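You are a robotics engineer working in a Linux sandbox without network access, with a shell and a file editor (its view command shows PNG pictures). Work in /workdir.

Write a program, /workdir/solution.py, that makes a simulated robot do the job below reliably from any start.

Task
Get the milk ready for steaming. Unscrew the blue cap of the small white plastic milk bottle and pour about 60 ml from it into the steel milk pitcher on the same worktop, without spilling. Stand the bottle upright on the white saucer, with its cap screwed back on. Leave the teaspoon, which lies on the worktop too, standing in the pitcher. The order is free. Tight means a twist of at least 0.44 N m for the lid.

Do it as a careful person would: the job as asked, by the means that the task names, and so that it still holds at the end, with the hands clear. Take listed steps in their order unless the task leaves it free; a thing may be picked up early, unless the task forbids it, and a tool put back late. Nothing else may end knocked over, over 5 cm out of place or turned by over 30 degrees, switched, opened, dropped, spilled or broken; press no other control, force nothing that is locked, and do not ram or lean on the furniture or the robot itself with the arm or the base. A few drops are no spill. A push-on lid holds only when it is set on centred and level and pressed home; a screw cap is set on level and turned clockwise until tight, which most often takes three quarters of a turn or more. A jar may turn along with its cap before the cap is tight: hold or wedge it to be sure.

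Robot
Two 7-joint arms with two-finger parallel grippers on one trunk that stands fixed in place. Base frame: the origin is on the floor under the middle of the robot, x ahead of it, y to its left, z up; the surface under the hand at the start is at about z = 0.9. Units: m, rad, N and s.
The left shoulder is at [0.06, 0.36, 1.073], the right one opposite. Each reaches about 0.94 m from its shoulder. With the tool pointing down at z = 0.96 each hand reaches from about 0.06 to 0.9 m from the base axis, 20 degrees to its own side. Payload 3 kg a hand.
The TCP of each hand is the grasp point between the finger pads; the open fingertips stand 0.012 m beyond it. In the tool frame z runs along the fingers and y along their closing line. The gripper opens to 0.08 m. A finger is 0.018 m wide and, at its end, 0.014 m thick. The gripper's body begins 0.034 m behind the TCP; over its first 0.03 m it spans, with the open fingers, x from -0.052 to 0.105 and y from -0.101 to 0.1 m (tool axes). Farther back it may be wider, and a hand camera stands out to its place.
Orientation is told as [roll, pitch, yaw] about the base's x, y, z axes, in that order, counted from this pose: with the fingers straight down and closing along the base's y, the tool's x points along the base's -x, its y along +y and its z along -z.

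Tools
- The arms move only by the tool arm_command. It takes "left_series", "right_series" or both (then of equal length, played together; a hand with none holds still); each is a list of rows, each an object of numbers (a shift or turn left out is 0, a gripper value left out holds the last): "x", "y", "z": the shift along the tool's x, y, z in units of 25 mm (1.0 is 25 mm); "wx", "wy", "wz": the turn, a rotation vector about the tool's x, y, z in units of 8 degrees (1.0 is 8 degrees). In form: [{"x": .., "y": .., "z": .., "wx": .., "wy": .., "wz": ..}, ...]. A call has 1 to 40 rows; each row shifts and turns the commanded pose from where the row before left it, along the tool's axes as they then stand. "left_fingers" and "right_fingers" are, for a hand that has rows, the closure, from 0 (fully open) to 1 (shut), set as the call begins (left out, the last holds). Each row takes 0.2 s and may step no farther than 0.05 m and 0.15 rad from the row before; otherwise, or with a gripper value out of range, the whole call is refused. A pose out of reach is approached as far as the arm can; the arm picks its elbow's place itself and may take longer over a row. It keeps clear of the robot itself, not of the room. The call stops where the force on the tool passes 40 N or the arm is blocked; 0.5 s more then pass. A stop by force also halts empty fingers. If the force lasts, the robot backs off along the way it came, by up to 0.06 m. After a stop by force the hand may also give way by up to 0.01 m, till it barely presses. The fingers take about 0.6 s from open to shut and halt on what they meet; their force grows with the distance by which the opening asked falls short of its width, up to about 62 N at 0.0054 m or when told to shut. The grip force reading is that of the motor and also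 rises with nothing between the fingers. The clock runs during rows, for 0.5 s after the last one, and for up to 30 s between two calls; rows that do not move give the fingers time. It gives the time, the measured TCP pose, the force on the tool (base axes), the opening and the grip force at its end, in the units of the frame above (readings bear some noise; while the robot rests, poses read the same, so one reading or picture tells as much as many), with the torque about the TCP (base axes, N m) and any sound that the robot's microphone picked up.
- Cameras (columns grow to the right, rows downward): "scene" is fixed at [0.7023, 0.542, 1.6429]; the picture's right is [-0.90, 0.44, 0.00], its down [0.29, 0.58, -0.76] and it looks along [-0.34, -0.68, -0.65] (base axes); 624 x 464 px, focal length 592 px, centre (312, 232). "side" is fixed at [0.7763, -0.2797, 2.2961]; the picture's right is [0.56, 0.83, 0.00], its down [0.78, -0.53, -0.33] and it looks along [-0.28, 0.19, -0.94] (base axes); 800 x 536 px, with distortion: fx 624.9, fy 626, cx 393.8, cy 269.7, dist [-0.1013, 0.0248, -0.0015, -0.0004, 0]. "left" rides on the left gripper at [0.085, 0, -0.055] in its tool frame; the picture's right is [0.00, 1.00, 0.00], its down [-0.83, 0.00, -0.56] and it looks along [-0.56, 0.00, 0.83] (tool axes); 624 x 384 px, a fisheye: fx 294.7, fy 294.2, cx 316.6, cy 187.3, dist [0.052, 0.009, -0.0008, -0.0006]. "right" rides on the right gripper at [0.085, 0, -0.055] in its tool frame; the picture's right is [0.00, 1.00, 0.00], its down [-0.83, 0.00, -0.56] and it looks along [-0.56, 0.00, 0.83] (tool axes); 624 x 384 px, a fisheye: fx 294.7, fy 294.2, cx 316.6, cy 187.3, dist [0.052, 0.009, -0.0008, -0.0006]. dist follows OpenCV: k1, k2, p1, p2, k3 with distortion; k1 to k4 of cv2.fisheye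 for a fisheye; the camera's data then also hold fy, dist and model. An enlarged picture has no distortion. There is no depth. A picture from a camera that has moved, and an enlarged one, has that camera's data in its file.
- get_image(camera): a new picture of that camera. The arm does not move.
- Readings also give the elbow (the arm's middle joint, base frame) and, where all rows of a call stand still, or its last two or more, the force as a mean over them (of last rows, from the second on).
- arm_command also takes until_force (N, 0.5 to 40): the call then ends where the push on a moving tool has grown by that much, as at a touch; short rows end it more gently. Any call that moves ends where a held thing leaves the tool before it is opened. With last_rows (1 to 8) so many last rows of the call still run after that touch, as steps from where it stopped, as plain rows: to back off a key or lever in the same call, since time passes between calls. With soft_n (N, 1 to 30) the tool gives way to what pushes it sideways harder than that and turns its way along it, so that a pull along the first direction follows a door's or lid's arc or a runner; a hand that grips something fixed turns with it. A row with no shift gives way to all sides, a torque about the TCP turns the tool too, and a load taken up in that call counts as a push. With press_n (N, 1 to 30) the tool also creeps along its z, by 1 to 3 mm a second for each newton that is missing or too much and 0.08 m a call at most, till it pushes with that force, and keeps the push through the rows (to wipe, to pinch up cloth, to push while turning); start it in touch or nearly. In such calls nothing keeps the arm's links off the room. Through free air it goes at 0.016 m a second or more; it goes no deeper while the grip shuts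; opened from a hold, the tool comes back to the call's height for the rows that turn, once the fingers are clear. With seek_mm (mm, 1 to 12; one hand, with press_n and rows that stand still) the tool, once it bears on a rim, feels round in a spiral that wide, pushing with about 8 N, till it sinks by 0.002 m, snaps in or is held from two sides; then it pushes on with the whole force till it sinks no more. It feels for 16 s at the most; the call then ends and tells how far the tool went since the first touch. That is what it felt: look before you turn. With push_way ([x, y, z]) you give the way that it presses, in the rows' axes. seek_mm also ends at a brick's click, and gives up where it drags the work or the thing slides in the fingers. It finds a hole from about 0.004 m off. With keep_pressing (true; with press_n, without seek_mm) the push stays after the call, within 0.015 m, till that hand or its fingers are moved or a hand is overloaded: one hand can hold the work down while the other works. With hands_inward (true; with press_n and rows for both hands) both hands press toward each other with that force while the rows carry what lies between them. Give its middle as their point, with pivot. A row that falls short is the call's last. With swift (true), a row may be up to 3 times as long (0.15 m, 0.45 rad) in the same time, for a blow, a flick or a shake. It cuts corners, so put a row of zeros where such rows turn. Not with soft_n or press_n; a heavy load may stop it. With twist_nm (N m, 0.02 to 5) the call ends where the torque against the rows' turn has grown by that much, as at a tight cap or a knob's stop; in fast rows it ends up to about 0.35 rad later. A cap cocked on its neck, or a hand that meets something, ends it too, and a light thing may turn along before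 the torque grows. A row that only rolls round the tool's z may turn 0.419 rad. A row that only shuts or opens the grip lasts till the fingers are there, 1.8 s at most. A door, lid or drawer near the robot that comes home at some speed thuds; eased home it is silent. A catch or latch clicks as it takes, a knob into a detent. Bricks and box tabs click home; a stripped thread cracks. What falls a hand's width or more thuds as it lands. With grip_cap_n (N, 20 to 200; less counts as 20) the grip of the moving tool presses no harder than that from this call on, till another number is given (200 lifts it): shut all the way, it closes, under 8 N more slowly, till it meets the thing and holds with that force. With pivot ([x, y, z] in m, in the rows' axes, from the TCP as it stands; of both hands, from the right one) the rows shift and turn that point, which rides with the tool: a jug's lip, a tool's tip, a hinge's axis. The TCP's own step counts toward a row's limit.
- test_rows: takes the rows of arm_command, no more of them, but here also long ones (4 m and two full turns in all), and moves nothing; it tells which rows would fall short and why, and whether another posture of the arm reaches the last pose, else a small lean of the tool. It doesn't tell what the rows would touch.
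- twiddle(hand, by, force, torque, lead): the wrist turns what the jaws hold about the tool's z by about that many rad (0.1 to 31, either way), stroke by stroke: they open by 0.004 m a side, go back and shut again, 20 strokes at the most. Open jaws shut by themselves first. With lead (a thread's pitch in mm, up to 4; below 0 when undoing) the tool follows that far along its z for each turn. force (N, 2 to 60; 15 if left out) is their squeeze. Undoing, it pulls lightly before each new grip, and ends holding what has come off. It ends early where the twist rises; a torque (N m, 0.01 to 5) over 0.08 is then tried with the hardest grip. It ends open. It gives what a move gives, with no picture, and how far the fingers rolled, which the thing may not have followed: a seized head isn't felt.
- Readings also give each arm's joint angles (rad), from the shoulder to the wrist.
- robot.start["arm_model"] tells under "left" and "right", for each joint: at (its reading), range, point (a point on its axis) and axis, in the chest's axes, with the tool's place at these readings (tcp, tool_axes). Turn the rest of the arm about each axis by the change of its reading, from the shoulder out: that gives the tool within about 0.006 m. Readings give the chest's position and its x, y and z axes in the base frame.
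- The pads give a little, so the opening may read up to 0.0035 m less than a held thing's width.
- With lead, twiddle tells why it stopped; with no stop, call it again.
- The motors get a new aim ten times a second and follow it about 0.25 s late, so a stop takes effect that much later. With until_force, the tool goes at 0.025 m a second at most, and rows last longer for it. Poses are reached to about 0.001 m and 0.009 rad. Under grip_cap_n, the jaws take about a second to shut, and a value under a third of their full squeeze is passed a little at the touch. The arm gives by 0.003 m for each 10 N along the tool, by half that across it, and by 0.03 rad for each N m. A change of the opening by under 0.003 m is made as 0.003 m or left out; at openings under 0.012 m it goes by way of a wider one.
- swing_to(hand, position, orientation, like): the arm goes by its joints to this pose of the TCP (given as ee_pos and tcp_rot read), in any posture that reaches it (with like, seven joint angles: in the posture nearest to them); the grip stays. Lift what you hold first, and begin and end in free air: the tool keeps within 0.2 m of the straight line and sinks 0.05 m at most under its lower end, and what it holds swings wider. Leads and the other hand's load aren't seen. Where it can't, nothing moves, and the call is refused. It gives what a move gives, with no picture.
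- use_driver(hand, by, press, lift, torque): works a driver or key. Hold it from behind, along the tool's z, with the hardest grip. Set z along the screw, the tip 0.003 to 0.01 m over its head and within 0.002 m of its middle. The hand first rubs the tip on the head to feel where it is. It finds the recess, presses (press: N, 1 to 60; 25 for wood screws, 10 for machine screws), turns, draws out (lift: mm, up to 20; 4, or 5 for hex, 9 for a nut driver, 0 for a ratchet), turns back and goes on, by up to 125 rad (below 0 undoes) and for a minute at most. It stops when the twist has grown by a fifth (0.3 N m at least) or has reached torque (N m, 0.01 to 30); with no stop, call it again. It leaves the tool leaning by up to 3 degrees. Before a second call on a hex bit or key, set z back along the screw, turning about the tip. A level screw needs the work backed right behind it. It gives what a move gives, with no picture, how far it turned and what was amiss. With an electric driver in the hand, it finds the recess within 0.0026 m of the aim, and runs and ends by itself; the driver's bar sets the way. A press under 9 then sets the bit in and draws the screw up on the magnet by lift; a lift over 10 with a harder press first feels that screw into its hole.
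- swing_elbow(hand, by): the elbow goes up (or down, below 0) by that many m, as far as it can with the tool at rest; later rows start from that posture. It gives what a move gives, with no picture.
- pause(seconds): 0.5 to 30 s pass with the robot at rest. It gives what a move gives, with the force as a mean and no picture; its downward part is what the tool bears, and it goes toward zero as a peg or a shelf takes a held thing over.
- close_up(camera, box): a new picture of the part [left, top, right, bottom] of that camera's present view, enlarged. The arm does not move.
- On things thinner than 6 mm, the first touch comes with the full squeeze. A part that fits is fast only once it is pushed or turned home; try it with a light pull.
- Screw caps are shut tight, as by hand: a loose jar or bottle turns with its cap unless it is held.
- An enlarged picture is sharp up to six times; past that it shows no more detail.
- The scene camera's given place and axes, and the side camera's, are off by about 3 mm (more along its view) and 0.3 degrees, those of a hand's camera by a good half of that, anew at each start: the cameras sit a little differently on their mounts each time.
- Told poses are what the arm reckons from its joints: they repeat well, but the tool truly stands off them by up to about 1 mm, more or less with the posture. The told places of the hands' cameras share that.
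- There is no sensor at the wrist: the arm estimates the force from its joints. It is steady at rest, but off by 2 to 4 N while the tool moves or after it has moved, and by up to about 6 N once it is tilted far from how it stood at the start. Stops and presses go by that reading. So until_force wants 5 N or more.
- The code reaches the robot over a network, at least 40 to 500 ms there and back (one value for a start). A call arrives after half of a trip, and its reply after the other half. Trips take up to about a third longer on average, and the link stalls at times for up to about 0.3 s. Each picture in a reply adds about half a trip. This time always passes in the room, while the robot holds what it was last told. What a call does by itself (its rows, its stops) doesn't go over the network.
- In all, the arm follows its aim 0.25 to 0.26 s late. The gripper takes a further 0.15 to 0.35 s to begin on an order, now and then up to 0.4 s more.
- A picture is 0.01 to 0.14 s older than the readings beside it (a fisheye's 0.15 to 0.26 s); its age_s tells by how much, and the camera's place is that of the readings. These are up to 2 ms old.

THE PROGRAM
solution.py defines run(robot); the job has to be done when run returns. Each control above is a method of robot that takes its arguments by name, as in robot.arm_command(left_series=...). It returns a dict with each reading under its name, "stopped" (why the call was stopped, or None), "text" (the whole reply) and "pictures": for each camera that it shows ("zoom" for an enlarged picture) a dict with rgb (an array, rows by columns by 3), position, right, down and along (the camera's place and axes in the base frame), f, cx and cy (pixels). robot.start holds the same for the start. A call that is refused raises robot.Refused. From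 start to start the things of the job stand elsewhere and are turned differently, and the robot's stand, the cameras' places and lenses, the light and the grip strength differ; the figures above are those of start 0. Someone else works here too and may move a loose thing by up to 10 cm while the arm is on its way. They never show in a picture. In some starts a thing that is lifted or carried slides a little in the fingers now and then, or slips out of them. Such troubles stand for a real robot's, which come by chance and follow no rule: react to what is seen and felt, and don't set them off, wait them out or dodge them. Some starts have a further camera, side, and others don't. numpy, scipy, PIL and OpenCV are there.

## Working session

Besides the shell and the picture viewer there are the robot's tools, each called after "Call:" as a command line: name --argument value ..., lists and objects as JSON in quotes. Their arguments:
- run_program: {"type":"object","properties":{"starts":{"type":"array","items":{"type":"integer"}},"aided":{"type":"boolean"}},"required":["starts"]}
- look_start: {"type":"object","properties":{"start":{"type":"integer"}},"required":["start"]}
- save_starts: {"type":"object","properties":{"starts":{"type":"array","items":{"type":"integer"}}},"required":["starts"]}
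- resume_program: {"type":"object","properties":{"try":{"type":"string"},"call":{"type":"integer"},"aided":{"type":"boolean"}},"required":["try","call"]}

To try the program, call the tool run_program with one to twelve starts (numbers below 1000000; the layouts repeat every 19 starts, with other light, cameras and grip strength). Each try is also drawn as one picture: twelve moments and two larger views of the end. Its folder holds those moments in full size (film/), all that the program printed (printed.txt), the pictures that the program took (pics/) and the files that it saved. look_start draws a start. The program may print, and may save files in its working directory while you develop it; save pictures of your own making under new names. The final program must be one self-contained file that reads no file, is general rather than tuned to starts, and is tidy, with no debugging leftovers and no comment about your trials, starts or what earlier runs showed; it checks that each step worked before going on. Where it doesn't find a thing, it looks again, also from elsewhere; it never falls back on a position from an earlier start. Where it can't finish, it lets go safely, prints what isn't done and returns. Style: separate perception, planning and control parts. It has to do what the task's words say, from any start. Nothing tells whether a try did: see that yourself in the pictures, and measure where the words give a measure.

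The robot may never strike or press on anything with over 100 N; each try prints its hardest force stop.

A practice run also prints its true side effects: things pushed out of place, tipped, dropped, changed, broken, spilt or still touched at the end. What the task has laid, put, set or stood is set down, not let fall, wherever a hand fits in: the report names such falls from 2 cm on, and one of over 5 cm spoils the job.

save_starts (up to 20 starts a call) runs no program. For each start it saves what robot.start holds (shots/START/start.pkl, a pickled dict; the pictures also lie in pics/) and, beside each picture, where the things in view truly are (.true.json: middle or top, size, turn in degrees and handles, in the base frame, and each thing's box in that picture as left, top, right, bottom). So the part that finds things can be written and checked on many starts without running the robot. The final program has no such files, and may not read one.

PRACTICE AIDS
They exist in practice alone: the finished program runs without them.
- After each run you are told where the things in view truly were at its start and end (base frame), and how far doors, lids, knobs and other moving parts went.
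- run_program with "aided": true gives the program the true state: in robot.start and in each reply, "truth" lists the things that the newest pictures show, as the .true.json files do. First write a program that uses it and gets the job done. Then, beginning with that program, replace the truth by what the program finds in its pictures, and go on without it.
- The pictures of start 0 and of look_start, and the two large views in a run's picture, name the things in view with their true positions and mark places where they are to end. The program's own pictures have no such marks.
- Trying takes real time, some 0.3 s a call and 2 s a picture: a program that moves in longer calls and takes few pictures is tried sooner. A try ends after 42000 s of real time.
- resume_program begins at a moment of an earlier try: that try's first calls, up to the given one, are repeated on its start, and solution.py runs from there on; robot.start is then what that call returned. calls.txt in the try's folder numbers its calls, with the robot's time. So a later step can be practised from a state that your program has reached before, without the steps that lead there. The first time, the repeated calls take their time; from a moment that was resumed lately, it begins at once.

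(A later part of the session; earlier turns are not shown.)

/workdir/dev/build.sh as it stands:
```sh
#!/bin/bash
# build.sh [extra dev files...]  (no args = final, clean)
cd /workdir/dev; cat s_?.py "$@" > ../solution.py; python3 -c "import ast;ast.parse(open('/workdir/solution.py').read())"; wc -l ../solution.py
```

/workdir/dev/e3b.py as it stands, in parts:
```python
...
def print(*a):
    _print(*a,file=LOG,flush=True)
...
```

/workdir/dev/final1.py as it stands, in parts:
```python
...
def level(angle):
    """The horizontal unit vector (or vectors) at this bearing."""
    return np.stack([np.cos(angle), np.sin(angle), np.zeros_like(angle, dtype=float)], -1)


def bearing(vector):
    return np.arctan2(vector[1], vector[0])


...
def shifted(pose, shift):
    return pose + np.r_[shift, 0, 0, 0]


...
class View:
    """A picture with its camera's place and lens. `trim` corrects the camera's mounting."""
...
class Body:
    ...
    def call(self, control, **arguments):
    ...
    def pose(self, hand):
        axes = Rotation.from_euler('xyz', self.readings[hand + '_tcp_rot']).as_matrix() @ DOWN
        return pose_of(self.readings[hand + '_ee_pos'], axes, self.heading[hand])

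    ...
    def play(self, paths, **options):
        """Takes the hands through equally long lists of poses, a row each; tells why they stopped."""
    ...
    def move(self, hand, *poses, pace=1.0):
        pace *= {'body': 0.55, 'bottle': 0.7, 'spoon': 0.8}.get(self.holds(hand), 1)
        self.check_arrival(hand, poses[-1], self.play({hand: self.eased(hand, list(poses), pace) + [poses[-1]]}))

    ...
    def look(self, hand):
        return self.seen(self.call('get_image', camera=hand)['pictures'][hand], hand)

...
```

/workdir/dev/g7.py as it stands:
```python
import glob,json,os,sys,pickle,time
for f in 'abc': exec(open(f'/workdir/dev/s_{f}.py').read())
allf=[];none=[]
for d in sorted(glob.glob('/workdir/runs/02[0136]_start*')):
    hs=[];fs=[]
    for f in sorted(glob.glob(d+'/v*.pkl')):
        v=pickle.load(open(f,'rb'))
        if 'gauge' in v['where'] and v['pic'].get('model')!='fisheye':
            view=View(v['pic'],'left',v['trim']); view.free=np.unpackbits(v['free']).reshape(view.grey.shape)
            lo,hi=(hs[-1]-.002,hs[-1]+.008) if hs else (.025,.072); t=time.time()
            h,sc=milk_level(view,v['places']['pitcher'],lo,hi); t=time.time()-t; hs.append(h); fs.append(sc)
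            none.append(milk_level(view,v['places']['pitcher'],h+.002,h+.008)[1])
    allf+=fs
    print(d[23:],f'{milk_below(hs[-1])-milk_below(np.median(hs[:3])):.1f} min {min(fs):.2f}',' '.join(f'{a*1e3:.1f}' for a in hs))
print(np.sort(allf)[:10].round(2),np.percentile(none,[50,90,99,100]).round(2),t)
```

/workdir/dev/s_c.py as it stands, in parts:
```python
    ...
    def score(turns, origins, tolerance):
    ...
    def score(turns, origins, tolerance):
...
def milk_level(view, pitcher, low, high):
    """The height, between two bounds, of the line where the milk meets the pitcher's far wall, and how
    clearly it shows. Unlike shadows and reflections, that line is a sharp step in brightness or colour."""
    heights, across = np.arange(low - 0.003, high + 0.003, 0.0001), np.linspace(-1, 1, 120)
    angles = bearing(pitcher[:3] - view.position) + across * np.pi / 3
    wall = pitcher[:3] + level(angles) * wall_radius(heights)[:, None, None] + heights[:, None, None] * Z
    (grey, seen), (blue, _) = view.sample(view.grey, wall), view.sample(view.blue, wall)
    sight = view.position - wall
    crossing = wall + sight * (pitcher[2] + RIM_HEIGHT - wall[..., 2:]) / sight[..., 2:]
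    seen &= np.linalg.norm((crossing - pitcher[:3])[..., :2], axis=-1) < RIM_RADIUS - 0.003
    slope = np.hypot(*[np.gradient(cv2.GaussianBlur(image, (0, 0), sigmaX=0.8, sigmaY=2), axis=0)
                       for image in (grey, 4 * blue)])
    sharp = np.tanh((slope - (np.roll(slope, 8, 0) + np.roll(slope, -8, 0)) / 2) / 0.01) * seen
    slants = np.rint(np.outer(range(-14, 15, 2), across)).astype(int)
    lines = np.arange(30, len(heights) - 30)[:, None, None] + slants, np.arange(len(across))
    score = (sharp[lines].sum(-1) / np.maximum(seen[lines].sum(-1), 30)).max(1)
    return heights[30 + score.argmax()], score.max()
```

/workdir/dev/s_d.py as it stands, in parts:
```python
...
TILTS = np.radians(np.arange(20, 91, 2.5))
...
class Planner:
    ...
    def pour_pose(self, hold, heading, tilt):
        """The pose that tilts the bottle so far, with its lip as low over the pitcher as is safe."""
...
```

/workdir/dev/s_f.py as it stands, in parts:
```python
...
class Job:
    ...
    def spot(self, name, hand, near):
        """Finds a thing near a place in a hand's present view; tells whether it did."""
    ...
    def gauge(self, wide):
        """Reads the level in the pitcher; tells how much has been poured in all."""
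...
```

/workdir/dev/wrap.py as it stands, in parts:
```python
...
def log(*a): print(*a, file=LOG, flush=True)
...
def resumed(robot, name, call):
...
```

```bash
cd /workdir/dev && sed -n 1,433p s_f.py
```

```text
# ============================================================================================ job

LOOK_RADIUS = {'bottle': 0.05, 'lying bottle': 0.11, 'pitcher': 0.07, 'saucer': 0.085, 'spoon': 0.095, 'cap': 0.05}
GOOD_FIT = {'bottle': 0.45, 'lying bottle': 0.34, 'pitcher': 0.4, 'saucer': 0.4, 'spoon': 0.33, 'cap': 0.4}
HELD_FIT, LEVEL_FIT, HANDLE_CONTRAST = 0.4, 0.25, 0.25
# For each hold: the openings of the fingers between which it is sound, and the force of the grip.
GRIPS = {'bottle': (0.03, 0.046, 45), 'cap': (0.036, 0.046, 45), 'body': (0.058, 0.074, 50),
         'spoon': (0.0008, 0.03, 60)}
MAY_SHARE_A_PLACE = {'bottle': ['saucer', 'lying bottle'], 'lying bottle': ['saucer', 'bottle', 'spoon'],
                     'saucer': ['bottle'], 'cap': ['saucer'], 'pitcher': ['spoon'], 'spoon': []}
OTHER_POSTURE = {'bottle': 'lying bottle', 'lying bottle': 'bottle'}
ATTEMPTS = 7


class Job:
    """The steps of the job. Each takes up the work from wherever a trouble has left it."""

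    def __init__(self, robot):
        self.body, self.planner = Body(robot), Planner(robot.start)
        self.places, self.in_doubt, self.span = {}, set(), None
        self.cap_is_tight = True
        self.spoon_grip = None
        self.levels = []

    # ---- looking

    def survey(self):
        """Looks over the whole worktop with both hands."""
        body, wides, zooms = self.body, [], []
        body.move_both({hand: pose_at([body.pose(hand)[0], SURVEY[0][hand][1], 1.31]) for hand in HANDS})
        for stop in SURVEY:
            body.move_both(stop)
            for hand in HANDS:
                wides.append(body.look(hand))
                if not stop[hand][3]:
                    zooms.append(body.zoom_box(hand, (160, 0, 472, 300)))
        views, body.trim = wides + zooms, calibrate(wides)
        for view in views:
            view.mount(body.trim[view.camera])
        bare = bare_worktop(wides)
        self.span = front, back = worktop_span(bare)
        for name in 'bottle', 'saucer', 'pitcher', 'spoon':
            guesses = self.plausible(name, search(name, views, (front, -0.45), (back - 0.05, 0.36)))
            fits = [max((refine(name, view, guess) for view in views), key=lambda found: found[1])
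                    for guess in guesses]
            if not fits:
                raise Trouble(f'the {name} is not to be seen')
            self.places[name] = max(fits, key=lambda found: min(found[1], GOOD_FIT[name]))[0]
        self.planner.room = Room(self.places, *map_worktop(bare, self.places.values()))

    def plausible(self, name, guesses):
        """The guesses at a thing's place that lie on the worktop, where no other thing is.

        The worktop's edge looks like a spoon's handle, so the spoon is taken to lie well clear of it."""
        taken = [place for each, place in self.places.items() if each not in [name, *MAY_SHARE_A_PLACE[name]]]
        front, back = self.span[0] + (0.045 if name == 'spoon' else 0.015), self.span[1] - 0.015
        return [self.resting(name, guess) for guess in guesses
                if front < guess[0] < back and all(apart(guess, place) > 0.035 for place in taken)]

    def resting(self, name, place):
        on_saucer = name != 'saucer' and 'saucer' in self.places and apart(place, self.places['saucer']) < 0.04
        return np.r_[at_height(place, TABLE + SAUCER_FLOOR * on_saucer), place[3]]

    def spot(self, name, hand, near):
        """Finds a thing near a place in a hand's present view; tells whether it did."""
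        wide = self.body.look(hand)
        for guesses in lambda: [near], lambda: self.plausible(name, search(name, [wide], near - 0.14, near + 0.14, 3)):
            for guess in guesses():
                close = self.body.zoom(wide, guess[:3] + OUTLINES[name][0][0][0, 2] * Z, LOOK_RADIUS[name])
                place, fit = refine(name, close, guess) if close else (None, 0)
                if fit > GOOD_FIT[name]:
                    self.places[name] = place
                    self.in_doubt.discard(name)
                    return True
        return False

    def find(self, name, hand):
        """Looks for a thing from one side after another, and then all over the worktop."""
        last = self.places[name]
        sweep = [(place, 0) for place in sorted(SWEEP, key=lambda place: apart(place, last))]
        self.in_doubt.add(name)
        for place, attempt in [(last, 0), (last, 1), (last, 2), *sweep, (last, 3), (last, 4), (last, 5)]:
            option = self.choose(self.planner.viewpoints(hand, place, self.body.load(hand), attempt), needed=False)
            if not option:
                continue
            self.go(option)
            if self.spot(name, hand, place):
                return
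            if name in OTHER_POSTURE and self.spot(OTHER_POSTURE[name], hand, place):
                del self.places[name]
                raise Trouble(f'the {name} has turned out to be the {OTHER_POSTURE[name]}')
        raise Trouble(f'the {name} is not to be seen')

    def measure(self, hand, eye):
        """Sees with a hand's camera how the bottle or the cap lies in the fingers; tells whether it could."""
        body = self.body
        hold, pose = body.hold[hand], body.pose(hand)
        axes, origin = hold.place(pose)
        view = body.zoom(body.look(eye), origin - 0.008 * Z, 0.04)
        axes, origin, fit = locate_held(hold.name, view, axes, origin, axes_of(pose)[:, 1]) if view else (0, 0, 0)
        if fit > HELD_FIT:
            body.hold[hand] = Hold(hold.name, pose, axes, origin)
        return fit > HELD_FIT

    def mind_load(self, option):
        """Trims an option to how the bottle or the cap now lies in the fingers."""
        before = self.body.hold[option.hand]
        if before and before.name != 'spoon' and self.measure(option.hand, option.hand):
            option.adapt(before, self.body.hold[option.hand])

    def still_there(self, name, option, eye):
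        """Whether the thing that an option aims at is seen in its place. Trims the option to it."""
        before = self.places[name]
        if not self.spot(name, eye, before):
            self.in_doubt.add(name)
            return False
        after = self.places[name]
        if apart(before, after) + (0.02 if name == 'pitcher' else 0.06) * abs(wrap(after[3] - before[3])) > 0.012:
            return False
        option.follow(before, np.r_[after[:3], before[3]] if name in ROUND_TOPS else after)
        return True

    def watch_pitcher(self, option, needed):
        """Posts the other hand where it sees into the pitcher while an option is carried out."""
        planner, hold = self.planner, self.body.hold[option.hand]
        swept = planner.swept(option, self.body.joints(option.hand), hold)
        lookout = self.choose(planner.lookouts(option, hold), swept, needed)
        if needed or lookout and lookout.cost < 10:
            self.go(lookout)
            planner.used_lookouts.append(lookout.eye)
            if not self.still_there('pitcher', option, lookout.hand):
                raise Trouble('the pitcher is not where it was')

    # ---- getting about

    def choose(self, options, avoid=NO_LOAD, needed=True):
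        """The best option that the robot can carry out."""
        body, arms = self.body, self.planner.arms
        avoid = {other(hand): np.vstack([avoid, body.balls(hand), arms[hand].forearm(body.joints(hand))])
                 for hand in HANDS}
        for option in self.planner.rank(options, body.state(), avoid)[:12]:
            if body.can_follow(option.hand, option.route + option.poses[1:] + option.onward):
                return option
        if needed:
            raise Trouble('no clear way was found')
        return None

    def raise_elbow(self, hand):
        """Brings up an elbow that has sunk, so that the forearm stays over the clutter."""
        sag = self.planner.arms[hand].elbow_sag(self.body.joints(hand))
        if sag > 0.015:
            self.body.call('swing_elbow', hand=hand, by=float(sag))

    def go(self, option):
        """Takes a hand to an option's first pose; what it has lifted off the worktop is carried low."""
        body, hand, low = self.body, option.hand, None
        self.raise_elbow(hand)
        if body.holds(hand) in RESTING:
            low = self.choose(self.planner.carries(option, body.pose(hand), body.hold[hand]), needed=False)
        body.move(hand, *(low.route + low.poses[1:] if low else option.route))

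    def travel(self, hand, goal, height):
        start = self.body.pose(hand)
        if np.abs(start - goal).max() > 0.01:
            self.raise_elbow(hand)
            self.body.move(hand, *self.planner.arms[hand].route(start, goal, height))

    def park(self, *hands):
        for hand in hands:
            self.travel(hand, PARK[hand], 1.3)

    def approach(self, name, options, hand):
        """Takes a hand along the best option to its last pose but one, with an eye on the thing."""
        hidden_before = False
        for _ in range(6):
            if name in self.in_doubt:
                self.find(name, hand)
            option = self.choose(options())
            if option.hand != hand:
                self.park(hand)
            hand = option.hand
            self.go(option)
            self.mind_load(option)
            if self.still_there(name, option, hand):
                if not self.body.hold[hand]:
                    self.body.fingers(hand, option.gap)
                self.body.move(hand, option.poses[1], pace=0.7)
                if self.still_there(name, option, hand) or hidden_before and name in self.in_doubt:
                    self.in_doubt.discard(name)
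                    return option
                hidden_before = name in self.in_doubt
                self.body.move(hand, option.poses[0], pace=0.7)
        raise Trouble(f'the {name} does not stay in place')

    def take(self, hand, hold):
        """Shuts a hand, and makes sure that it has the thing."""
        least, most, force = GRIPS[hold.name]
        self.body.fingers(hand, 0, force, rows=9)
        if not self.body.grips(hand, least, most):
            self.body.fingers(hand, min(most + 0.02, 0.08))
            raise Trouble(f'the {hand} hand did not get hold of the {hold.name}')
        self.body.hold[hand] = hold

    def put_down(self, option):
        """Ends a setting: lowers the held thing till it stands, lets go and draws the hand away."""
        body, hand, name = self.body, option.hand, self.body.holds(option.hand)
        body.move(hand, shifted(option.poses[2], 0.008 * Z), pace=0.6)
        if not body.touch(hand, shifted(option.poses[2], -0.012 * Z), 7.0):
            raise Trouble(f'the {name} met nothing to stand on')
        body.hold[hand] = None
        self.places[name] = option.place * [1, 1, 1, name == 'spoon']
        body.fingers(hand, body.gap(hand) + 0.018 if name == 'spoon' else 0.07)
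        body.move(hand, shifted(body.pose(hand), 0.035 * Z), pace=0.7)

    def put_aside(self, hand, goal):
        """Puts what a hand holds down where either hand can take it to the goal."""
        hold = self.body.hold[hand]
        spots = self.planner.relay_spots(0.1 if hold.name == 'spoon' else 0.07, goal)
        option = self.choose(self.planner.settings(hand, hold, spots))
        self.go(option)
        self.mind_load(option)
        self.put_down(option)

    # ---- the bottle

    def lift(self, name, hand, *onward):
        """Takes the loose cap, or the bottle by its cap, such that the hand also reaches the places that follow."""
        body = self.body
        option = self.approach(name, lambda: self.planner.cap_grasps(hand, name, onward), hand)
        if body.touch(hand, option.poses[2], 8.0) and body.pose(hand)[2] > option.poses[2][2] + 0.003:
            raise Trouble(f'the {hand} hand met something on its way down to the cap')
        pose = body.pose(hand)
        self.take(hand, Hold(name, pose, turn(Z, pose[3]), self.places[name][:3] + ROUND_TOPS[name][1] * Z))
        del self.places[name]
        body.move(hand, shifted(pose, 0.028 * Z), pace=0.5)
        self.measure(hand, hand)

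    def raise_fallen_bottle(self):
        """If the bottle lies on its side, takes it with the right hand and brings it upright to the meeting place."""
        body = self.body
        if 'lying bottle' in self.places:
            self.park('left')
            option = self.approach('lying bottle', self.planner.body_grasps, 'right')
            if body.touch('right', option.poses[2], 8.0, 0.003) and body.pose('right')[2] > option.poses[2][2] + 0.006:
                raise Trouble('the right hand met something on its way down to the bottle')
            self.take('right', BODY_HOLD)
            del self.places['lying bottle']
            body.move('right', option.poses[1], pace=0.7)
            self.travel('right', WAY_IN[0], WAY_IN[0][2])
            body.move('right', WAY_IN[1], STATION)

    def bring_bottle(self, hand, *onward):
        """Gets the closed bottle to hang from this hand, from the other one or from the worktop."""
        body = self.body
        if not self.cap_is_tight:
            raise Trouble('the open bottle has been dropped')
        if not body.holder('bottle') and self.planner.cap_pitch(hand, self.places['bottle']) is None:
            self.park(hand)
            self.lift('bottle', other(hand))
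        if body.holds(other(hand)) == 'bottle':
            self.put_aside(other(hand), onward[0])
        if body.holds(hand) != 'bottle':
            self.park(other(hand))
            self.lift('bottle', hand, *onward)

    def hand_over(self):
        """Gives the bottle that hangs from the left hand to the right one, which takes it by its body."""
        body = self.body
        self.park('right')
        option = self.choose([self.planner.offering(body.hold['left'])])
        self.go(option)
        self.mind_load(option)
        body.move('left', option.poses[0])
        body.fingers('right', 0.08, rows=1)
        body.move('right', *WAY_IN)
        body.move('right', STATION, pace=0.5)
        self.take('right', Hold('body', body.pose('right'), turn(Z, np.pi / 2), MEETING))
        if np.linalg.norm(body.pose('left')[4:]) > 0.05:
            self.grip_top()

    def hand_back(self):
        """If the right hand has the bottle's body, leaves the bottle to hang from the left hand."""
        body = self.body
        if body.holds('right') == 'body':
            if not body.hold['left']:
                self.grip_top()
            body.hold['right'] = None
            body.fingers('right', 0.08)
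            body.move('right', shifted(body.pose('right'), -0.09 * Y), pace=0.6)
            body.move('right', WAY_IN[0], PARK['right'])

    def lip(self):
        return self.body.hold['right'].place(self.body.pose('right'))[1]

    def present_bottle(self, aside=(0.02, 0)):
        """Holds the bottle upright at the meeting place, with the left hand over it."""
        now, upright = self.body.pose('right'), self.body.hold['right'].pose_for(MEETING, np.pi / 2)
        if apart(now, upright) > 0.03:
            self.travel('left', PARK['left'] if now[2] > MEETING[2] else STAND_BY, STAND_BY[2])
        self.travel('right', upright, max(now[2], upright[2]))
        self.travel('left', pose_at(MEETING + [*aside, 0.09]), MEETING[2] + 0.08)

    def hold_bottle_aside(self):
        self.park('left')
        self.travel('right', ASIDE, ASIDE[2])

    def view_bottle(self):
        """Sees how the bottle lies in the right hand, and how the cap lies in the left one if it is there."""
        for aside in (0.02, 0), (0.02, 0.015), (0.01, -0.015):
            self.present_bottle(aside)
            if self.measure('right', 'left') and (not self.body.hold['left'] or self.measure('left', 'left')):
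                return
        raise Trouble('the top of the bottle or the cap is not to be seen')

    def grip_top(self):
        """Centres the open left hand on the top of the bottle that the right hand holds, and shuts it."""
        body = self.body
        body.hold['left'] = None
        body.fingers('left', 0.07)
        self.view_bottle()
        self.present_bottle()
        grasp = pose_at(self.lip() + (CAP_GRASP - BOTTLE_HEIGHT) * Z, -np.pi / 2)
        body.move('left', shifted(grasp, 0.04 * Z), grasp, pace=0.8)
        self.shut_on_top()

    def shut_on_top(self):
        pose = self.body.pose('left')
        self.take('left', Hold('bottle', pose, turn(Z, pose[3]), pose[:3] + (CAP_TOP - CAP_GRASP) * Z))
        self.measure('left', 'left')

    def unscrew(self):
        body = self.body
        body.hold['left'], self.cap_is_tight = None, False
        for _ in range(2):
            if 'come off' in body.twiddle('left', by=-12.0, force=45, torque=2.0, lead=-3)['text']:
                pose = body.pose('left')
                body.hold['left'] = Hold('cap', pose, turn(Z, pose[3]), pose[:3] + (CAP_TOP - CAP_GRASP) * Z)
                body.move('left', shifted(pose, 0.03 * Z), pace=0.4)
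                return
        raise Trouble('the cap did not come off')

    def take_cap(self):
        """Gets the cap into the left hand: off the bottle, or from wherever it fell."""
        body = self.body
        if not body.hold['left']:
            self.present_bottle()
            if cap_shows(body.look('left'), self.lip()):
                self.places.pop('cap', None)
                self.grip_top()
            else:
                self.places.setdefault('cap', np.r_[at_height(MEETING, TABLE), 0])
                self.in_doubt.add('cap')
                self.hold_bottle_aside()
                self.lift('cap', 'left')
        if body.holds('left') == 'bottle':
            self.unscrew()

    def open_bottle(self):
        self.raise_fallen_bottle()
        if self.body.holds('right') != 'body':
            self.bring_bottle('left', at_height(MEETING, TABLE))
            self.hand_over()
        self.take_cap()
        self.view_bottle()

    def tighten(self, least_roll):
        """Turns the cap, by at least so much, until it is tight; then takes hold of it."""
        self.body.hold['left'] = None
        reply = self.body.twiddle('left', by=14.0, force=30, torque=0.65, lead=3)
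        if 'rose to the torque' not in reply['text'] or reply['fingers rolled'] < least_roll:
            raise Trouble('the cap did not run down its thread')
        self.shut_on_top()

    def screw_cap_on(self):
        body = self.body
        self.open_bottle()
        self.view_bottle()
        seat = body.hold['left'].pose_for(self.lip() + 0.006 * Z, 0)
        body.move('left', shifted(seat, 0.04 * Z), shifted(seat, 0.016 * Z), pace=0.6)
        body.touch('left', shifted(seat, -0.008 * Z), 6.0)
        if body.pose('left')[2] > seat[2] + 0.004:
            body.play({'left': [body.pose('left')] * 5}, press_n=8, seek_mm=4)
        self.tighten(2.5)
        grip_is_shallow = body.hold['left'].origin[2] > 0.003
        if grip_is_shallow:
            self.grip_top()
            self.tighten(0)
        pose = body.pose('left')
        if not body.touch('left', shifted(pose, 0.015 * Z), 8.0):
            body.hold['left'] = Hold('cap', pose, *body.hold['left'].place(pose))
            body.move('left', shifted(pose, 0.04 * Z), pace=0.4)
            raise Trouble('the cap did not stand a light pull')
        self.cap_is_tight = True
        body.move('left', pose)

    def close_bottle(self):
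        if not self.cap_is_tight:
            self.screw_cap_on()

    def stand_bottle(self):
        body, saucer = self.body, self.places['saucer']
        hand = 'left' if self.planner.cap_pitch('left', saucer) == 0 else 'right'
        self.raise_fallen_bottle()
        self.hand_back()
        self.bring_bottle(hand, saucer)
        self.put_down(self.approach('saucer', lambda: self.planner.settings(
            hand, body.hold[hand], [(self.places['saucer'][:3] + SAUCER_FLOOR * Z, 0)]), hand))
        self.find('bottle', hand)
        if apart(self.places['bottle'], self.places['saucer']) > 0.015:
            raise Trouble('the bottle does not stand in the middle of the saucer')

    # ---- pouring

    def pour(self):
        body = self.body
        self.open_bottle()
        if 'pitcher' in self.in_doubt:
            self.hold_bottle_aside()
            self.find('pitcher', 'left')
            self.view_bottle()
        self.travel('left', STAND_BY, STAND_BY[2])
        option = self.choose(self.planner.pours(body.hold['right'], body.joints('right')))
        self.go(option)
        self.watch_pitcher(option, needed=True)
        try:
            body.move('right', option.poses[1], pace=0.5)
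            if not self.still_there('pitcher', option, 'left') and 'pitcher' not in self.in_doubt:
                raise Trouble('the pitcher is not where it was')
            self.fill(option.heading)
        finally:
            self.raise_elbow('right')
            body.move('right', option.poses[0], pace=0.5)
```

```bash
cd /workdir/dev && sed -n 542,640p s_f.py; sed -n 60,76p ../runs/026_start40003/log.txt | cut -c1-230; sed -n 60,68p ../runs/026_start40003/calls.txt | cut -c1-150
```

```text
    def spoon_stands(self, hand):
        """Whether a look from above shows the spoon's handle in the pitcher."""
        self.park(other(hand))
        self.body.fingers(hand, 0.08, rows=1)
        self.find('pitcher', hand)
        pitcher = self.places['pitcher']
        view = self.body.zoom(self.body.look(hand), pitcher[:3] + RIM_HEIGHT * Z, 0.05)
        return view is not None and handle_contrast(view, pitcher) > HANDLE_CONTRAST

    def stand_spoon(self):
        body = self.body
        maybe_in = 'spoon' in self.in_doubt and apart(self.places['spoon'], self.places['pitcher']) < 0.08
        if maybe_in and self.spoon_stands(self.nearer_hand('pitcher')):
            return
        hand = self.fetch_spoon()
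        self.park(other(hand))
        lost = 'pitcher' in self.in_doubt
        if lost:
            self.find('pitcher', hand)
        option = self.choose(self.planner.spoon_standings(hand, body.hold[hand]), needed=False)
        if not option:
            self.spoon_grip = 'carry'
            raise Trouble('the spoon cannot be stood from this grip')
        self.go(option)
        if not lost:
            self.watch_pitcher(option, needed=False)
        if body.touch(hand, option.poses[1], 7.0, 0.004):
            body.move(hand, option.poses[0], pace=0.6)
            self.spoon_grip = 'carry'
            raise Trouble('the spoon met something on its way into the pitcher')
        body.touch(hand, 1.8 * option.poses[2] - 0.8 * option.poses[1], 5.0)
        body.hold[hand], self.places['spoon'] = None, self.places['pitcher']
        self.in_doubt.add('spoon')
        body.fingers(hand, 0.014)
        back = shifted(body.pose(hand), -0.04 * axes_of(body.pose(hand))[:, 2])
        body.move(hand, back, self.planner.arms[hand].drawn_in(shifted(back, 0.12 * Z)), pace=0.6)
        if not self.spoon_stands(hand):
            raise Trouble('the spoon does not show in the pitcher')

    # ---- troubles

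    def recover(self):
        """Finds out what the hands still hold, and draws empty hands back from what they were at."""
        body = self.body
        body.call('pause', seconds=1.5)
        for hand in HANDS:
            hold, pose = body.hold[hand], body.pose(hand)
            if hold and not body.grips(hand, *GRIPS[hold.name][:2]):
                body.hold[hand], name = None, 'bottle' if hold.name == 'body' else hold.name
                if name != 'bottle' or body.holds(other(hand)) not in ('bottle', 'body'):
                    self.places[name] = self.resting(name, np.r_[hold.place(pose)[1], 0])
                    self.in_doubt.add(name)
            self.raise_elbow(hand)
            if not body.hold[hand] and pose[2] < 1.28:
                back = self.planner.arms[hand].drawn_in(shifted(pose, -0.09 * axes_of(pose)[:, 2]))
                body.play({hand: body.eased(hand, [back], 0.6)})

    def attempt(self, step):
        """Tries a step until it works; tells whether it did."""
        for number in range(ATTEMPTS):
            try:
                if number:
                    self.recover()
                if number > 1:
                    self.park(*[hand for hand in HANDS if not self.body.hold[hand]])
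                step()
                return True
            except Trouble as trouble:
                print('Trouble:', trouble)
        return False

    def let_go(self):
        """Puts down whatever the hands hold, and takes them out of the way."""
        body = self.body
        self.recover()
        for hand in HANDS:
            if body.holds(hand) in ('cap', 'spoon'):
                if body.holds('right') == 'body':
                    self.hold_bottle_aside()
                self.put_aside(hand, MEETING)
        self.hand_back()
        if body.holder('bottle'):
            self.put_aside(body.holder('bottle'), MEETING)
        self.park(*HANDS)


def run(robot):
    job = Job(robot)
    steps = [(job.survey, 'finding the things'), (job.pour, 'pouring the milk'),
             (job.close_bottle, 'screwing the cap back on'), (job.stand_bottle, 'standing the bottle on the saucer'),
             (job.stand_spoon, 'standing the spoon in the pitcher')]
    while steps and job.attempt(steps[0][0]):
        del steps[0]
    if not job.attempt(job.let_go):
        steps.append((job.let_go, 'getting the hands clear'))
    if steps:
        print('Not done:', ', '.join(words for _, words in steps))
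53 t=123.3 view_bottle/measure get_image {camera: left} 
54 t=123.3 view_bottle/measure close_up {camera: left, box: [207, 181, 432, 384]} 
   held cap shift [ 0.8 -0.3  0.7] swing 0.2 at [0.5408 0.0444 1.3346] fit 0.69
55 t=126.6 pour/travel arm_command {left: 8} | l [0.5203, 0.1402, 1.3608] [-0.002, 0.0, 0.002] F[-1.4, 0.7, -1.0] g0.0406 40.0 el[0.12, 0.33, 1.39] 
   choose ('right', array([ 0.4715, -0.153 ,  1.0292,  0.8951, -0.0017, -0.0808]), 13.15, 5) 3.6 s
57 t=131.8 pour/go arm_command {right: 19} | r [0.5072, -0.1091, 1.1312] [0.018, -1.419, 0.883] F[0.3, -3.2, 0.2] g0.0673 38.9 el[0.02, -0.37, 1.4] 
   choose ('left', array([ 0.5021,  0.0243,  1.1927, -1.1987,  0.    , -0.2793]), 5.28, 1) 2.0 s
59 t=137.1 watch_pitcher/go arm_command {left: 22} | l [0.5005, 0.0251, 1.192] [-0.003, -0.274, -1.199] F[-1.8, 0.6, -0.1] g0.0406 39.9 el[0.08, 0.34, 1.4] 
60 t=137.1 still_there/spot get_image {camera: left} 
61 t=137.1 still_there/spot close_up {camera: left, box: [250, 74, 388, 212]} 
   refine pitcher [ 0.5379 -0.0718  0.9     2.    ] 0.68
62 t=141.7 attempt/pour arm_command {right: 14} | r [0.4966, -0.1242, 1.0392] [-0.009, -1.22, 0.904] F[-0.5, -3.4, -0.5] g0.0673 39.1 el[0.05, -0.35, 1.4] 
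63 t=141.7 still_there/spot get_image {camera: left} 
64 t=141.7 still_there/spot close_up {camera: left, box: [249, 76, 386, 213]} 
   refine pitcher [ 0.5376 -0.0718  0.9     2.    ] 0.71
65 t=141.7 pour/fill get_image {camera: left} 
66 t=141.7 fill/gauge close_up {camera: left, box: [271, 82, 363, 174]} 
60 137.2 s get_image
61 137.4 s close_up
62 141.7 s arm_command
63 141.8 s get_image
64 141.9 s close_up
65 142.2 s get_image
66 142.4 s close_up
67 144.3 s arm_command
68 144.4 s close_up
```

```bash
cd /workdir/dev && cat > x7.py <<'EOF'
def weigh(job, base, n, tag):
    body = job.body; out = []
    for i in range(n):
        way = 1 if i % 2 else -1
        body.move('right', shifted(base, 0.012 * way * Z), base, pace=0.7)
        rs = [body.call('pause', seconds=s) for s in (1.0, 5.0, 5.0)]
        if i == 0: log(rs[-1]['text'])
        log('W', tag, way, [r['right_contact_force'] for r in rs], [r['right_ft_torque'] for r in rs])
def run(robot):
    try:
        job = resumed(robot, '026_start40003', 62); body = job.body
        weigh(job, shifted(body.pose('right'), 0.02 * Z), 10, 'before')
    except Exception: log(traceback.format_exc()); print(traceback.format_exc()[-300:])
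EOF
./build.sh wrap.py x7.py
```

```text
1973 ../solution.py
```

Call:
resume_program --try "026_start40003" --call 62

```text
start 40003: the program ran to its end; ended at 290 s after 40 calls; force stops 0; side effects: milk is still touched; milk/cap is still touched; picture: runs/028_start40003/film.png
truly, at the start (base frame, m): milk bottle middle [0.403, -0.24, 0.976], turned -176.0 degrees; milk pitcher middle [0.543, -0.085, 0.948], turned 113.0 degrees; saucer middle [0.714, -0.177, 0.909], turned 90.0 degrees; teaspoon middle [0.863, 0.18, 0.907], turned -118.0 degrees; lid middle [0.403, -0.24, 1.048], turned -176.0 degrees; chocolate syrup lid middle [0.338, -0.484, 1.104], turned to 163.0 degrees (shut 0.0, open 165.0); syrup cap middle [0.403, -0.619, 1.202], turned 130.0 degrees; stemmed glass middle [0.405, -0.415, 0.981], turned 90.0 degrees; shot glass middle [0.561, -0.459, 0.934], turned 20.0 degrees; steam wand middle [0.521, 0.375, 1.104], turned to 42.0 degrees (shut 0.0, open 65.0); shot glass middle [0.513, -0.53, 0.934], turned 130.0 degrees; chocolate syrup bottle middle [0.357, -0.523, 1.003], turned 116.0 degrees; syrup bottle middle [0.403, -0.619, 1.054], turned 130.0 degrees; power button middle [0.545, 0.455, 1.164], slid to -0.0 (shut 0.0, open 0.002); espresso button middle [0.571, 0.467, 1.164], slid to -0.0 (shut 0.0, open 0.002); sprinkle dish middle [0.538, -0.612, 0.923], turned 90.0 degrees
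truly, at the end (base frame, m): milk bottle middle [0.504, -0.115, 1.072], turned 115.0 degrees; milk pitcher middle [0.543, -0.085, 0.948], turned 113.0 degrees; saucer middle [0.714, -0.177, 0.909], turned 90.0 degrees; teaspoon middle [0.863, 0.18, 0.907], turned -118.0 degrees; lid middle [0.501, 0.024, 1.187], turned -7.0 degrees; stemmed glass middle [0.405, -0.415, 0.981], turned 90.0 degrees; steam wand middle [0.521, 0.375, 1.104], turned to 42.0 degrees (shut 0.0, open 65.0); shot glass middle [0.561, -0.459, 0.934], turned 20.0 degrees; shot glass middle [0.513, -0.53, 0.934], turned 130.0 degrees; chocolate syrup bottle middle [0.357, -0.523, 1.003], turned 116.0 degrees; power button middle [0.545, 0.455, 1.164], slid to -0.0 (shut 0.0, open 0.002); espresso button middle [0.571, 0.467, 1.164], slid to -0.0 (shut 0.0, open 0.002)
truly, parts that move: chocolate syrup lid turns from 0 (shut) to 165 (open) degrees: 163 at the start, 163 to 163 on the way, 163 at the end; steam wand turns from 0 (shut) to 65 (open) degrees: 42 at the start, 42 to 42 on the way, 42 at the end; power button slides from 0 (shut) to 2 (open) mm: -0 at the start, -0 to -0 on the way, -0 at the end; espresso button slides from 0 (shut) to 2 (open) mm: -0 at the start, -0 to -0 on the way, -0 at the end; long coffee button slides from 0 (shut) to 2 (open) mm: -0 at the start, -0 to -0 on the way, -0 at the end; steam dial turns from 0 (shut) to -60 (open) degrees: 0 at the start, 0 to 0 on the way, 0 at the end; rinse button slides from 0 (shut) to 2 (open) mm: -0 at the start, -0 to -0 on the way, -0 at the end
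```

```bash
cd /workdir && grep -v "^[0-9]* t=" runs/028_start40003/log.txt | cut -c1-330
```

```text
clock: 156.3
left_ee_pos: [0.5007, 0.0253, 1.1923]
left_tcp_rot: [-0.004, -0.274, -1.199]
left_contact_force: [-2.0, 0.7, 0.1]
left_mean force: [-2.09, 0.57, 0.1]
left_ft_torque: [-0.05, -0.1, -0.03]
left_finger_gap: 0.0406
left_gripper_force: 40.1
left_joint angles: [0.396, -0.169, 0.195, 2.011, 0.216, 1.082, -0.689]
left_elbow: [0.0781, 0.335, 1.398]
right_ee_pos: [0.496, -0.1243, 1.0587]
right_tcp_rot: [-0.009, -1.22, 0.902]
right_contact_force: [-0.9, -3.2, -2.2]
right_mean force: [-0.87, -3.16, -2.26]
right_ft_torque: [0.16, -0.41, 0.73]
right_finger_gap: 0.0673
right_gripper_force: 38.5
right_joint angles: [0.34, -0.312, 0.099, 2.641, 2.243, 0.576, -2.471]
right_elbow: [0.04, -0.359, 1.3989]
chest position: [0.0002, -0.0001, 1.0731]
chest axes: [[1.0, 0.0, -0.0001], [0.0, 1.0, 0.0], [0.0001, 0.0, 1.0]]
W before -1 [[-0.8, -3.2, -2.3], [-0.9, -3.1, -2.1], [-0.9, -3.2, -2.2]] [[0.17, -0.41, 0.74], [0.15, -0.4, 0.72], [0.16, -0.41, 0.73]]
W before 1 [[0.3, -4.1, -0.3], [0.2, -4.1, -0.3], [0.3, -4.0, -0.3]] [[0.01, -0.32, 0.76], [0.0, -0.32, 0.75], [0.0, -0.31, 0.75]]
W before -1 [[-0.4, -2.8, -2.3], [-0.5, -2.8, -2.2], [-0.4, -2.7, -2.3]] [[0.12, -0.19, 0.66], [0.11, -0.19, 0.65], [0.11, -0.19, 0.65]]
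W before 1 [[-0.8, -3.3, 0.5], [-0.7, -3.2, 0.7], [-0.8, -3.2, 0.6]] [[-0.24, -0.16, 0.82], [-0.24, -0.14, 0.83], [-0.23, -0.15, 0.81]]
W before -1 [[-1.2, -3.9, -1.4], [-1.2, -3.8, -1.5], [-1.2, -3.8, -1.4]] [[0.06, -0.19, 0.69], [0.07, -0.21, 0.68], [0.07, -0.2, 0.68]]
W before 1 [[-0.1, -2.5, -0.1], [-0.1, -2.4, 0.0], [-0.1, -2.3, 0.1]] [[-0.11, 0.05, 0.76], [-0.12, 0.05, 0.76], [-0.13, 0.06, 0.74]]
W before -1 [[-0.9, -2.8, -1.8], [-0.9, -2.9, -1.8], [-0.9, -3.0, -1.9]] [[0.06, -0.37, 0.57], [0.06, -0.38, 0.58], [0.07, -0.38, 0.59]]
W before 1 [[-0.6, -2.4, -1.5], [-0.7, -2.4, -1.4], [-0.7, -2.4, -1.4]] [[-0.12, -0.26, 0.74], [-0.12, -0.26, 0.74], [-0.13, -0.25, 0.73]]
W before -1 [[-1.6, -3.0, -1.8], [-1.6, -2.8, -1.9], [-1.5, -2.9, -1.8]] [[0.3, -0.3, 0.57], [0.3, -0.31, 0.57], [0.31, -0.3, 0.58]]
W before 1 [[-0.9, -3.7, -0.7], [-0.9, -3.6, -0.7], [-0.6, -3.5, -0.7]] [[-0.03, -0.13, 0.85], [-0.04, -0.13, 0.84], [-0.04, -0.12, 0.85]]
```

```bash
cd /workdir/dev && cat > x7.py <<'EOF'
def run(robot):
    try:
        job = resumed(robot, '026_start40003', 62); body = job.body
        wide = body.look('left'); heading = 0.8951
        poses = np.array([job.planner.pour_pose(body.hold['right'], heading, tilt)[0] for tilt in TILTS]); tilts = [TILTS[0]]
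        def tip(onward):
            tilts.extend(onward)
            body.play({'right': [np.array([np.interp(tilt, TILTS, each) for each in poses.T]) for tilt in onward]})
        def read(tag, s):
            r = body.call('pause', seconds=s)
            try: ml = job.gauge(wide)
            except Trouble: ml = np.nan
            log('W', tag, r['clock'], s, *r['right_mean force'], round(ml, 2), round(job.levels[-1] * 1e3, 2))
        for _ in range(3): read(20, 1.0)
        tip(np.linspace(tilts[-1], np.radians(60), 8)[1:])
        for deg, n in (76, 2), (86, 2):
            tip(np.linspace(tilts[-1], np.radians(deg), n + 2)[1:])
            for s in [0.5] * 8 + [1.0] * 4 + [2.0] * 2: read(deg, s)
        tip(np.linspace(tilts[-1], TILTS[0], 14)[1:]); read(20, 1.0)
    except Exception: log(traceback.format_exc()); print(traceback.format_exc()[-300:])
EOF
./build.sh wrap.py x7.py; grep -n "^TILTS" s_d.py
```

```text
1980 ../solution.py
8:TILTS = np.radians(np.arange(20, 91, 2.5))
```

Call:
resume_program --try "026_start40003" --call 62

```text
start 40003: the program ran to its end; ended at 144 s after 4 calls; force stops 0; side effects: milk is still touched; milk/cap is still touched; picture: runs/029_start40003/film.png
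truly, at the start (base frame, m): milk bottle middle [0.403, -0.24, 0.976], turned -176.0 degrees; milk pitcher middle [0.543, -0.085, 0.948], turned 113.0 degrees; saucer middle [0.714, -0.177, 0.909], turned 90.0 degrees; teaspoon middle [0.863, 0.18, 0.907], turned -118.0 degrees; lid middle [0.403, -0.24, 1.048], turned -176.0 degrees; chocolate syrup lid middle [0.338, -0.484, 1.104], turned to 163.0 degrees (shut 0.0, open 165.0); syrup cap middle [0.403, -0.619, 1.202], turned 130.0 degrees; stemmed glass middle [0.405, -0.415, 0.981], turned 90.0 degrees; shot glass middle [0.561, -0.459, 0.934], turned 20.0 degrees; steam wand middle [0.521, 0.375, 1.104], turned to 42.0 degrees (shut 0.0, open 65.0); shot glass middle [0.513, -0.53, 0.934], turned 130.0 degrees; chocolate syrup bottle middle [0.357, -0.523, 1.003], turned 116.0 degrees; syrup bottle middle [0.403, -0.619, 1.054], turned 130.0 degrees; power button middle [0.545, 0.455, 1.164], slid to -0.0 (shut 0.0, open 0.002); espresso button middle [0.571, 0.467, 1.164], slid to -0.0 (shut 0.0, open 0.002); sprinkle dish middle [0.538, -0.612, 0.923], turned 90.0 degrees
truly, at the end (base frame, m): milk bottle middle [0.503, -0.115, 1.052], turned 115.0 degrees; milk pitcher middle [0.543, -0.085, 0.948], turned 113.0 degrees; saucer middle [0.714, -0.177, 0.909], turned 90.0 degrees; teaspoon middle [0.863, 0.18, 0.907], turned -118.0 degrees; lid middle [0.501, 0.024, 1.187], turned -7.0 degrees; stemmed glass middle [0.405, -0.415, 0.981], turned 90.0 degrees; shot glass middle [0.561, -0.459, 0.934], turned 20.0 degrees; steam wand middle [0.521, 0.375, 1.104], turned to 42.0 degrees (shut 0.0, open 65.0); chocolate syrup lid middle [0.338, -0.484, 1.104], turned to 163.0 degrees (shut 0.0, open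 165.0); shot glass middle [0.513, -0.53, 0.934], turned 130.0 degrees; chocolate syrup bottle middle [0.357, -0.523, 1.003], turned 116.0 degrees; power button middle [0.545, 0.455, 1.164], slid to -0.0 (shut 0.0, open 0.002); espresso button middle [0.571, 0.467, 1.164], slid to -0.0 (shut 0.0, open 0.002)
truly, parts that move: chocolate syrup lid turns from 0 (shut) to 165 (open) degrees: 163 at the start, 163 to 163 on the way, 163 at the end; steam wand turns from 0 (shut) to 65 (open) degrees: 42 at the start, 42 to 42 on the way, 42 at the end; power button slides from 0 (shut) to 2 (open) mm: -0 at the start, -0 to -0 on the way, -0 at the end; espresso button slides from 0 (shut) to 2 (open) mm: -0 at the start, -0 to -0 on the way, -0 at the end
              ~~~~^^^^^^^^^
  File "solution.py", line 1973, in read
    log('W', tag, r['clock'], s, *r['right_mean force'], round(ml, 2), round(job.levels[-1] * 1e3, 2))
                                                                             ~~~~~~~~~~^^^^
IndexError: list index out of range
```

```bash
cd /workdir && cut -c1-250 runs/029_start40003/log.txt | head -20; ls runs/029_start40003 runs/029_start40003/pics; grep -n "refine pitcher" runs/026_start40003/log.txt | head
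```

```text
63 t=141.7  get_image {camera: left} 
64 t=143.5  pause {seconds: 1.0} 
65 t=143.5 gauge close_up {camera: left, box: [273, 81, 365, 173]} 
   level 50.0 ml 250.4 score 0.19 tilt 19.7 t 143.5
66 t=143.5 gauge close_up {camera: left, box: [273, 81, 365, 173]} 
   level 50.1 ml 250.8 score 0.25 tilt 19.7 t 143.5
   TROUBLE the level of the milk is not to be seen
Traceback (most recent call last):
  File "solution.py", line 1974, in run
    for _ in range(3): read(20, 1.0)
                       ~~~~^^^^^^^^^
  File "solution.py", line 1973, in read
    log('W', tag, r['clock'], s, *r['right_mean force'], round(ml, 2), round(job.levels[-1] * 1e3, 2))
                                                                             ~~~~~~~~~~^^^^
IndexError: list index out of range

runs/029_start40003:
calls.txt
film
film.png
log.txt
pics
printed.txt
room.pkl
solution.py
v063.pkl
v065.pkl
v066.pkl

runs/029_start40003/pics:
078_left.json
078_left.png
080_zoom.json
080_zoom.png
081_zoom.json
081_zoom.png
70:   refine pitcher [ 0.5379 -0.0718  0.9     2.    ] 0.68
74:   refine pitcher [ 0.5376 -0.0718  0.9     2.    ] 0.71
254:   refine pitcher [ 0.5366 -0.0706  0.9     2.    ] 0.52
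266:   refine pitcher [ 0.5381 -0.0692  0.9     2.    ] 0.61
```

```bash
cd /workdir/dev && cat > g10.py <<'EOF'
import glob,pickle
for f in 'abc': exec(open(f'/workdir/dev/s_{f}.py').read())
np.set_printoptions(precision=2,suppress=True,linewidth=200)
def load(f):
    v=pickle.load(open(f,'rb')); view=View(v['pic'],'left',v['trim']); view.free=np.unpackbits(v['free']).reshape(view.grey.shape); return v,view
v,view=load('/workdir/runs/029_start40003/v065.pkl'); good=load('/workdir/runs/026_start40003/v066.pkl')[0]['places']['pitcher']
print('place used minus refined, mm',(v['places']['pitcher']-good)[:3]*1e3,'| with refined place',milk_level(view,good,.025,.072))
R={}
for d in sorted(glob.glob('/workdir/runs/02[0136]_start*')):
    for f in sorted(glob.glob(d+'/v*.pkl')):
        v=pickle.load(open(f,'rb'))
        if 'gauge' in v['where'] and v['pic'].get('model')!='fisheye':
            v,view=load(f); p=v['places']['pitcher']; a=bearing(p[:3]-view.position); h0=milk_level(view,p,.025,.072)[0]
            for k in [(0,0),(1,0),(-1,0),(2,0),(-2,0),(0,1),(0,-1),(0,2),(0,-2)]:
                h,s=milk_level(view,p+np.r_[1e-3*(k[0]*level(a)+k[1]*level(a+np.pi/2)),0],.025,.072); R.setdefault(k,[]).append(((h-h0)*1e3,s))
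            break
for k,r in R.items(): r=np.array(r); print(k,'dh',np.percentile(r[:,0],[0,50,100]),'score',np.percentile(r[:,1],[0,10,50]))
EOF
python3 g10.py
```

```text
place used minus refined, mm [0.84 2.8  0.  ] | with refined place (np.float64(0.04769999999999985), np.float64(0.4639377397360261))
(0, 0) dh [0. 0. 0.] score [0.54 0.77 0.92]
(1, 0) dh [-1.5  -1.45 -1.4 ] score [0.53 0.77 0.93]
(-1, 0) dh [1.4 1.4 1.5] score [0.54 0.77 0.92]
(2, 0) dh [-3.  -2.9 -2.7] score [0.53 0.77 0.93]
(-2, 0) dh [2.8 2.9 3. ] score [0.55 0.75 0.91]
(0, 1) dh [-0.3  0.   0.3] score [0.39 0.55 0.82]
(0, -1) dh [-0.7  -0.05  0.1 ] score [0.21 0.38 0.69]
(0, 2) dh [-23.6  -1.5   0. ] score [0.12 0.15 0.23]
(0, -2) dh [-23.1   -3.25   0.3 ] score [0.11 0.15 0.2 ]
```

```bash
cd /workdir/dev && python3 - <<'EOF'
s=open('s_c.py').read()
s=s.replace("np.arange(low - 0.003, high + 0.003, 0.0001)","np.arange(low - 0.006, high + 0.006, 0.0001)").replace("range(-14, 15, 2)","range(-44, 45, 2)").replace("np.arange(30, len(heights) - 30)","np.arange(60, len(heights) - 60)").replace("heights[30 + score.argmax()]","heights[60 + score.argmax()]")
open('s_c.py','w').write(s)
s=open('x7.py').read()
s=s.replace("        wide = body.look('left'); heading","        job.spot('pitcher', 'left', job.places['pitcher'])\n        wide = body.look('left'); heading")
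open('x7.py','w').write(s)
EOF
python3 g10.py; python3 g7.py | awk '{printf "%s:%s ", $1, $2} END {print; }'; ./build.sh wrap.py x7.py
```

```text
place used minus refined, mm [0.84 2.8  0.  ] | with refined place (np.float64(0.047699999999999826), np.float64(0.4639377397360261))
(0, 0) dh [0. 0. 0.] score [0.54 0.77 0.92]
(1, 0) dh [-1.5  -1.45 -1.4 ] score [0.53 0.77 0.93]
(-1, 0) dh [1.4 1.4 1.5] score [0.54 0.77 0.92]
(2, 0) dh [-3.  -2.9 -2.7] score [0.53 0.77 0.93]
(-2, 0) dh [2.8 2.9 3. ] score [0.55 0.75 0.91]
(0, 1) dh [-0.2  0.   0.1] score [0.54 0.75 0.91]
(0, -1) dh [-0.2  0.   0.1] score [0.52 0.75 0.92]
(0, 2) dh [-0.3 -0.2  0.1] score [0.54 0.73 0.9 ]
(0, -2) dh [-0.4 -0.2  0. ] score [0.51 0.72 0.89]
100:60.2 101:59.9 102:58.7 103:56.0 104:60.8 105:57.1 106:55.4 107:58.3 108:60.5 109:58.5 110:56.4 111:55.2 112:61.7 113:60.0 114:46.4 115:60.0 116:49.0 117:63.5 118:59.0 2001:60.8 2002:58.1 2003:58.0 2004:59.5 2005:60.2 31007:57.0 31008:60.1 31009:58.7 31010:60.6 31011:59.6 31012:60.1 31013:59.7 31014:62.3 31015:60.5 31016:61.1 31017:61.8 31018:56.9 39995:59.3 39997:56.8 40002:59.4 40003:55.9 40004:60.6 40005:60.3 40007:60.0 40008:57.3 40009:58.3 40010:58.0 40011:61.5 40013:58.8 [0.45:0.45 [0.45 0.45 0.5  0.51 0.51 0.52 0.53 0.53 0.54 0.54] [0.11 0.17 0.23 0.3 ] 0.008324861526489258
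1981 ../solution.py
```

Call:
resume_program --try "026_start40003" --call 62

```text
start 40003: the program ran to its end; ended at 210 s after 100 calls; force stops 0; side effects: spilled 77 ml or g; milk is still touched; milk/cap is still touched; something was spilt; picture: runs/030_start40003/film.png
truly, at the start (base frame, m): milk bottle middle [0.403, -0.24, 0.976], turned -176.0 degrees; milk pitcher middle [0.543, -0.085, 0.948], turned 113.0 degrees; saucer middle [0.714, -0.177, 0.909], turned 90.0 degrees; teaspoon middle [0.863, 0.18, 0.907], turned -118.0 degrees; lid middle [0.403, -0.24, 1.048], turned -176.0 degrees; chocolate syrup lid middle [0.338, -0.484, 1.104], turned to 163.0 degrees (shut 0.0, open 165.0); syrup cap middle [0.403, -0.619, 1.202], turned 130.0 degrees; stemmed glass middle [0.405, -0.415, 0.981], turned 90.0 degrees; shot glass middle [0.561, -0.459, 0.934], turned 20.0 degrees; steam wand middle [0.521, 0.375, 1.104], turned to 42.0 degrees (shut 0.0, open 65.0); shot glass middle [0.513, -0.53, 0.934], turned 130.0 degrees; chocolate syrup bottle middle [0.357, -0.523, 1.003], turned 116.0 degrees; syrup bottle middle [0.403, -0.619, 1.054], turned 130.0 degrees; power button middle [0.545, 0.455, 1.164], slid to -0.0 (shut 0.0, open 0.002); espresso button middle [0.571, 0.467, 1.164], slid to -0.0 (shut 0.0, open 0.002); sprinkle dish middle [0.538, -0.612, 0.923], turned 90.0 degrees
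truly, at the end (base frame, m): milk bottle middle [0.502, -0.115, 1.049], turned 115.0 degrees; milk pitcher middle [0.543, -0.085, 0.948], turned 113.0 degrees; saucer middle [0.714, -0.177, 0.909], turned 90.0 degrees; teaspoon middle [0.863, 0.18, 0.907], turned -118.0 degrees; lid middle [0.501, 0.024, 1.187], turned -7.0 degrees; stemmed glass middle [0.405, -0.415, 0.981], turned 90.0 degrees; shot glass middle [0.561, -0.459, 0.934], turned 20.0 degrees; steam wand middle [0.521, 0.375, 1.104], turned to 42.0 degrees (shut 0.0, open 65.0); chocolate syrup lid middle [0.338, -0.484, 1.104], turned to 163.0 degrees (shut 0.0, open 165.0); shot glass middle [0.513, -0.53, 0.934], turned 130.0 degrees; chocolate syrup bottle middle [0.357, -0.523, 1.003], turned 116.0 degrees; power button middle [0.545, 0.455, 1.164], slid to -0.0 (shut 0.0, open 0.002); espresso button middle [0.571, 0.467, 1.164], slid to -0.0 (shut 0.0, open 0.002)
truly, parts that move: chocolate syrup lid turns from 0 (shut) to 165 (open) degrees: 163 at the start, 163 to 163 on the way, 163 at the end; steam wand turns from 0 (shut) to 65 (open) degrees: 42 at the start, 42 to 42 on the way, 42 at the end; power button slides from 0 (shut) to 2 (open) mm: -0 at the start, -0 to -0 on the way, -0 at the end; espresso button slides from 0 (shut) to 2 (open) mm: -0 at the start, -0 to -0 on the way, -0 at the end
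```

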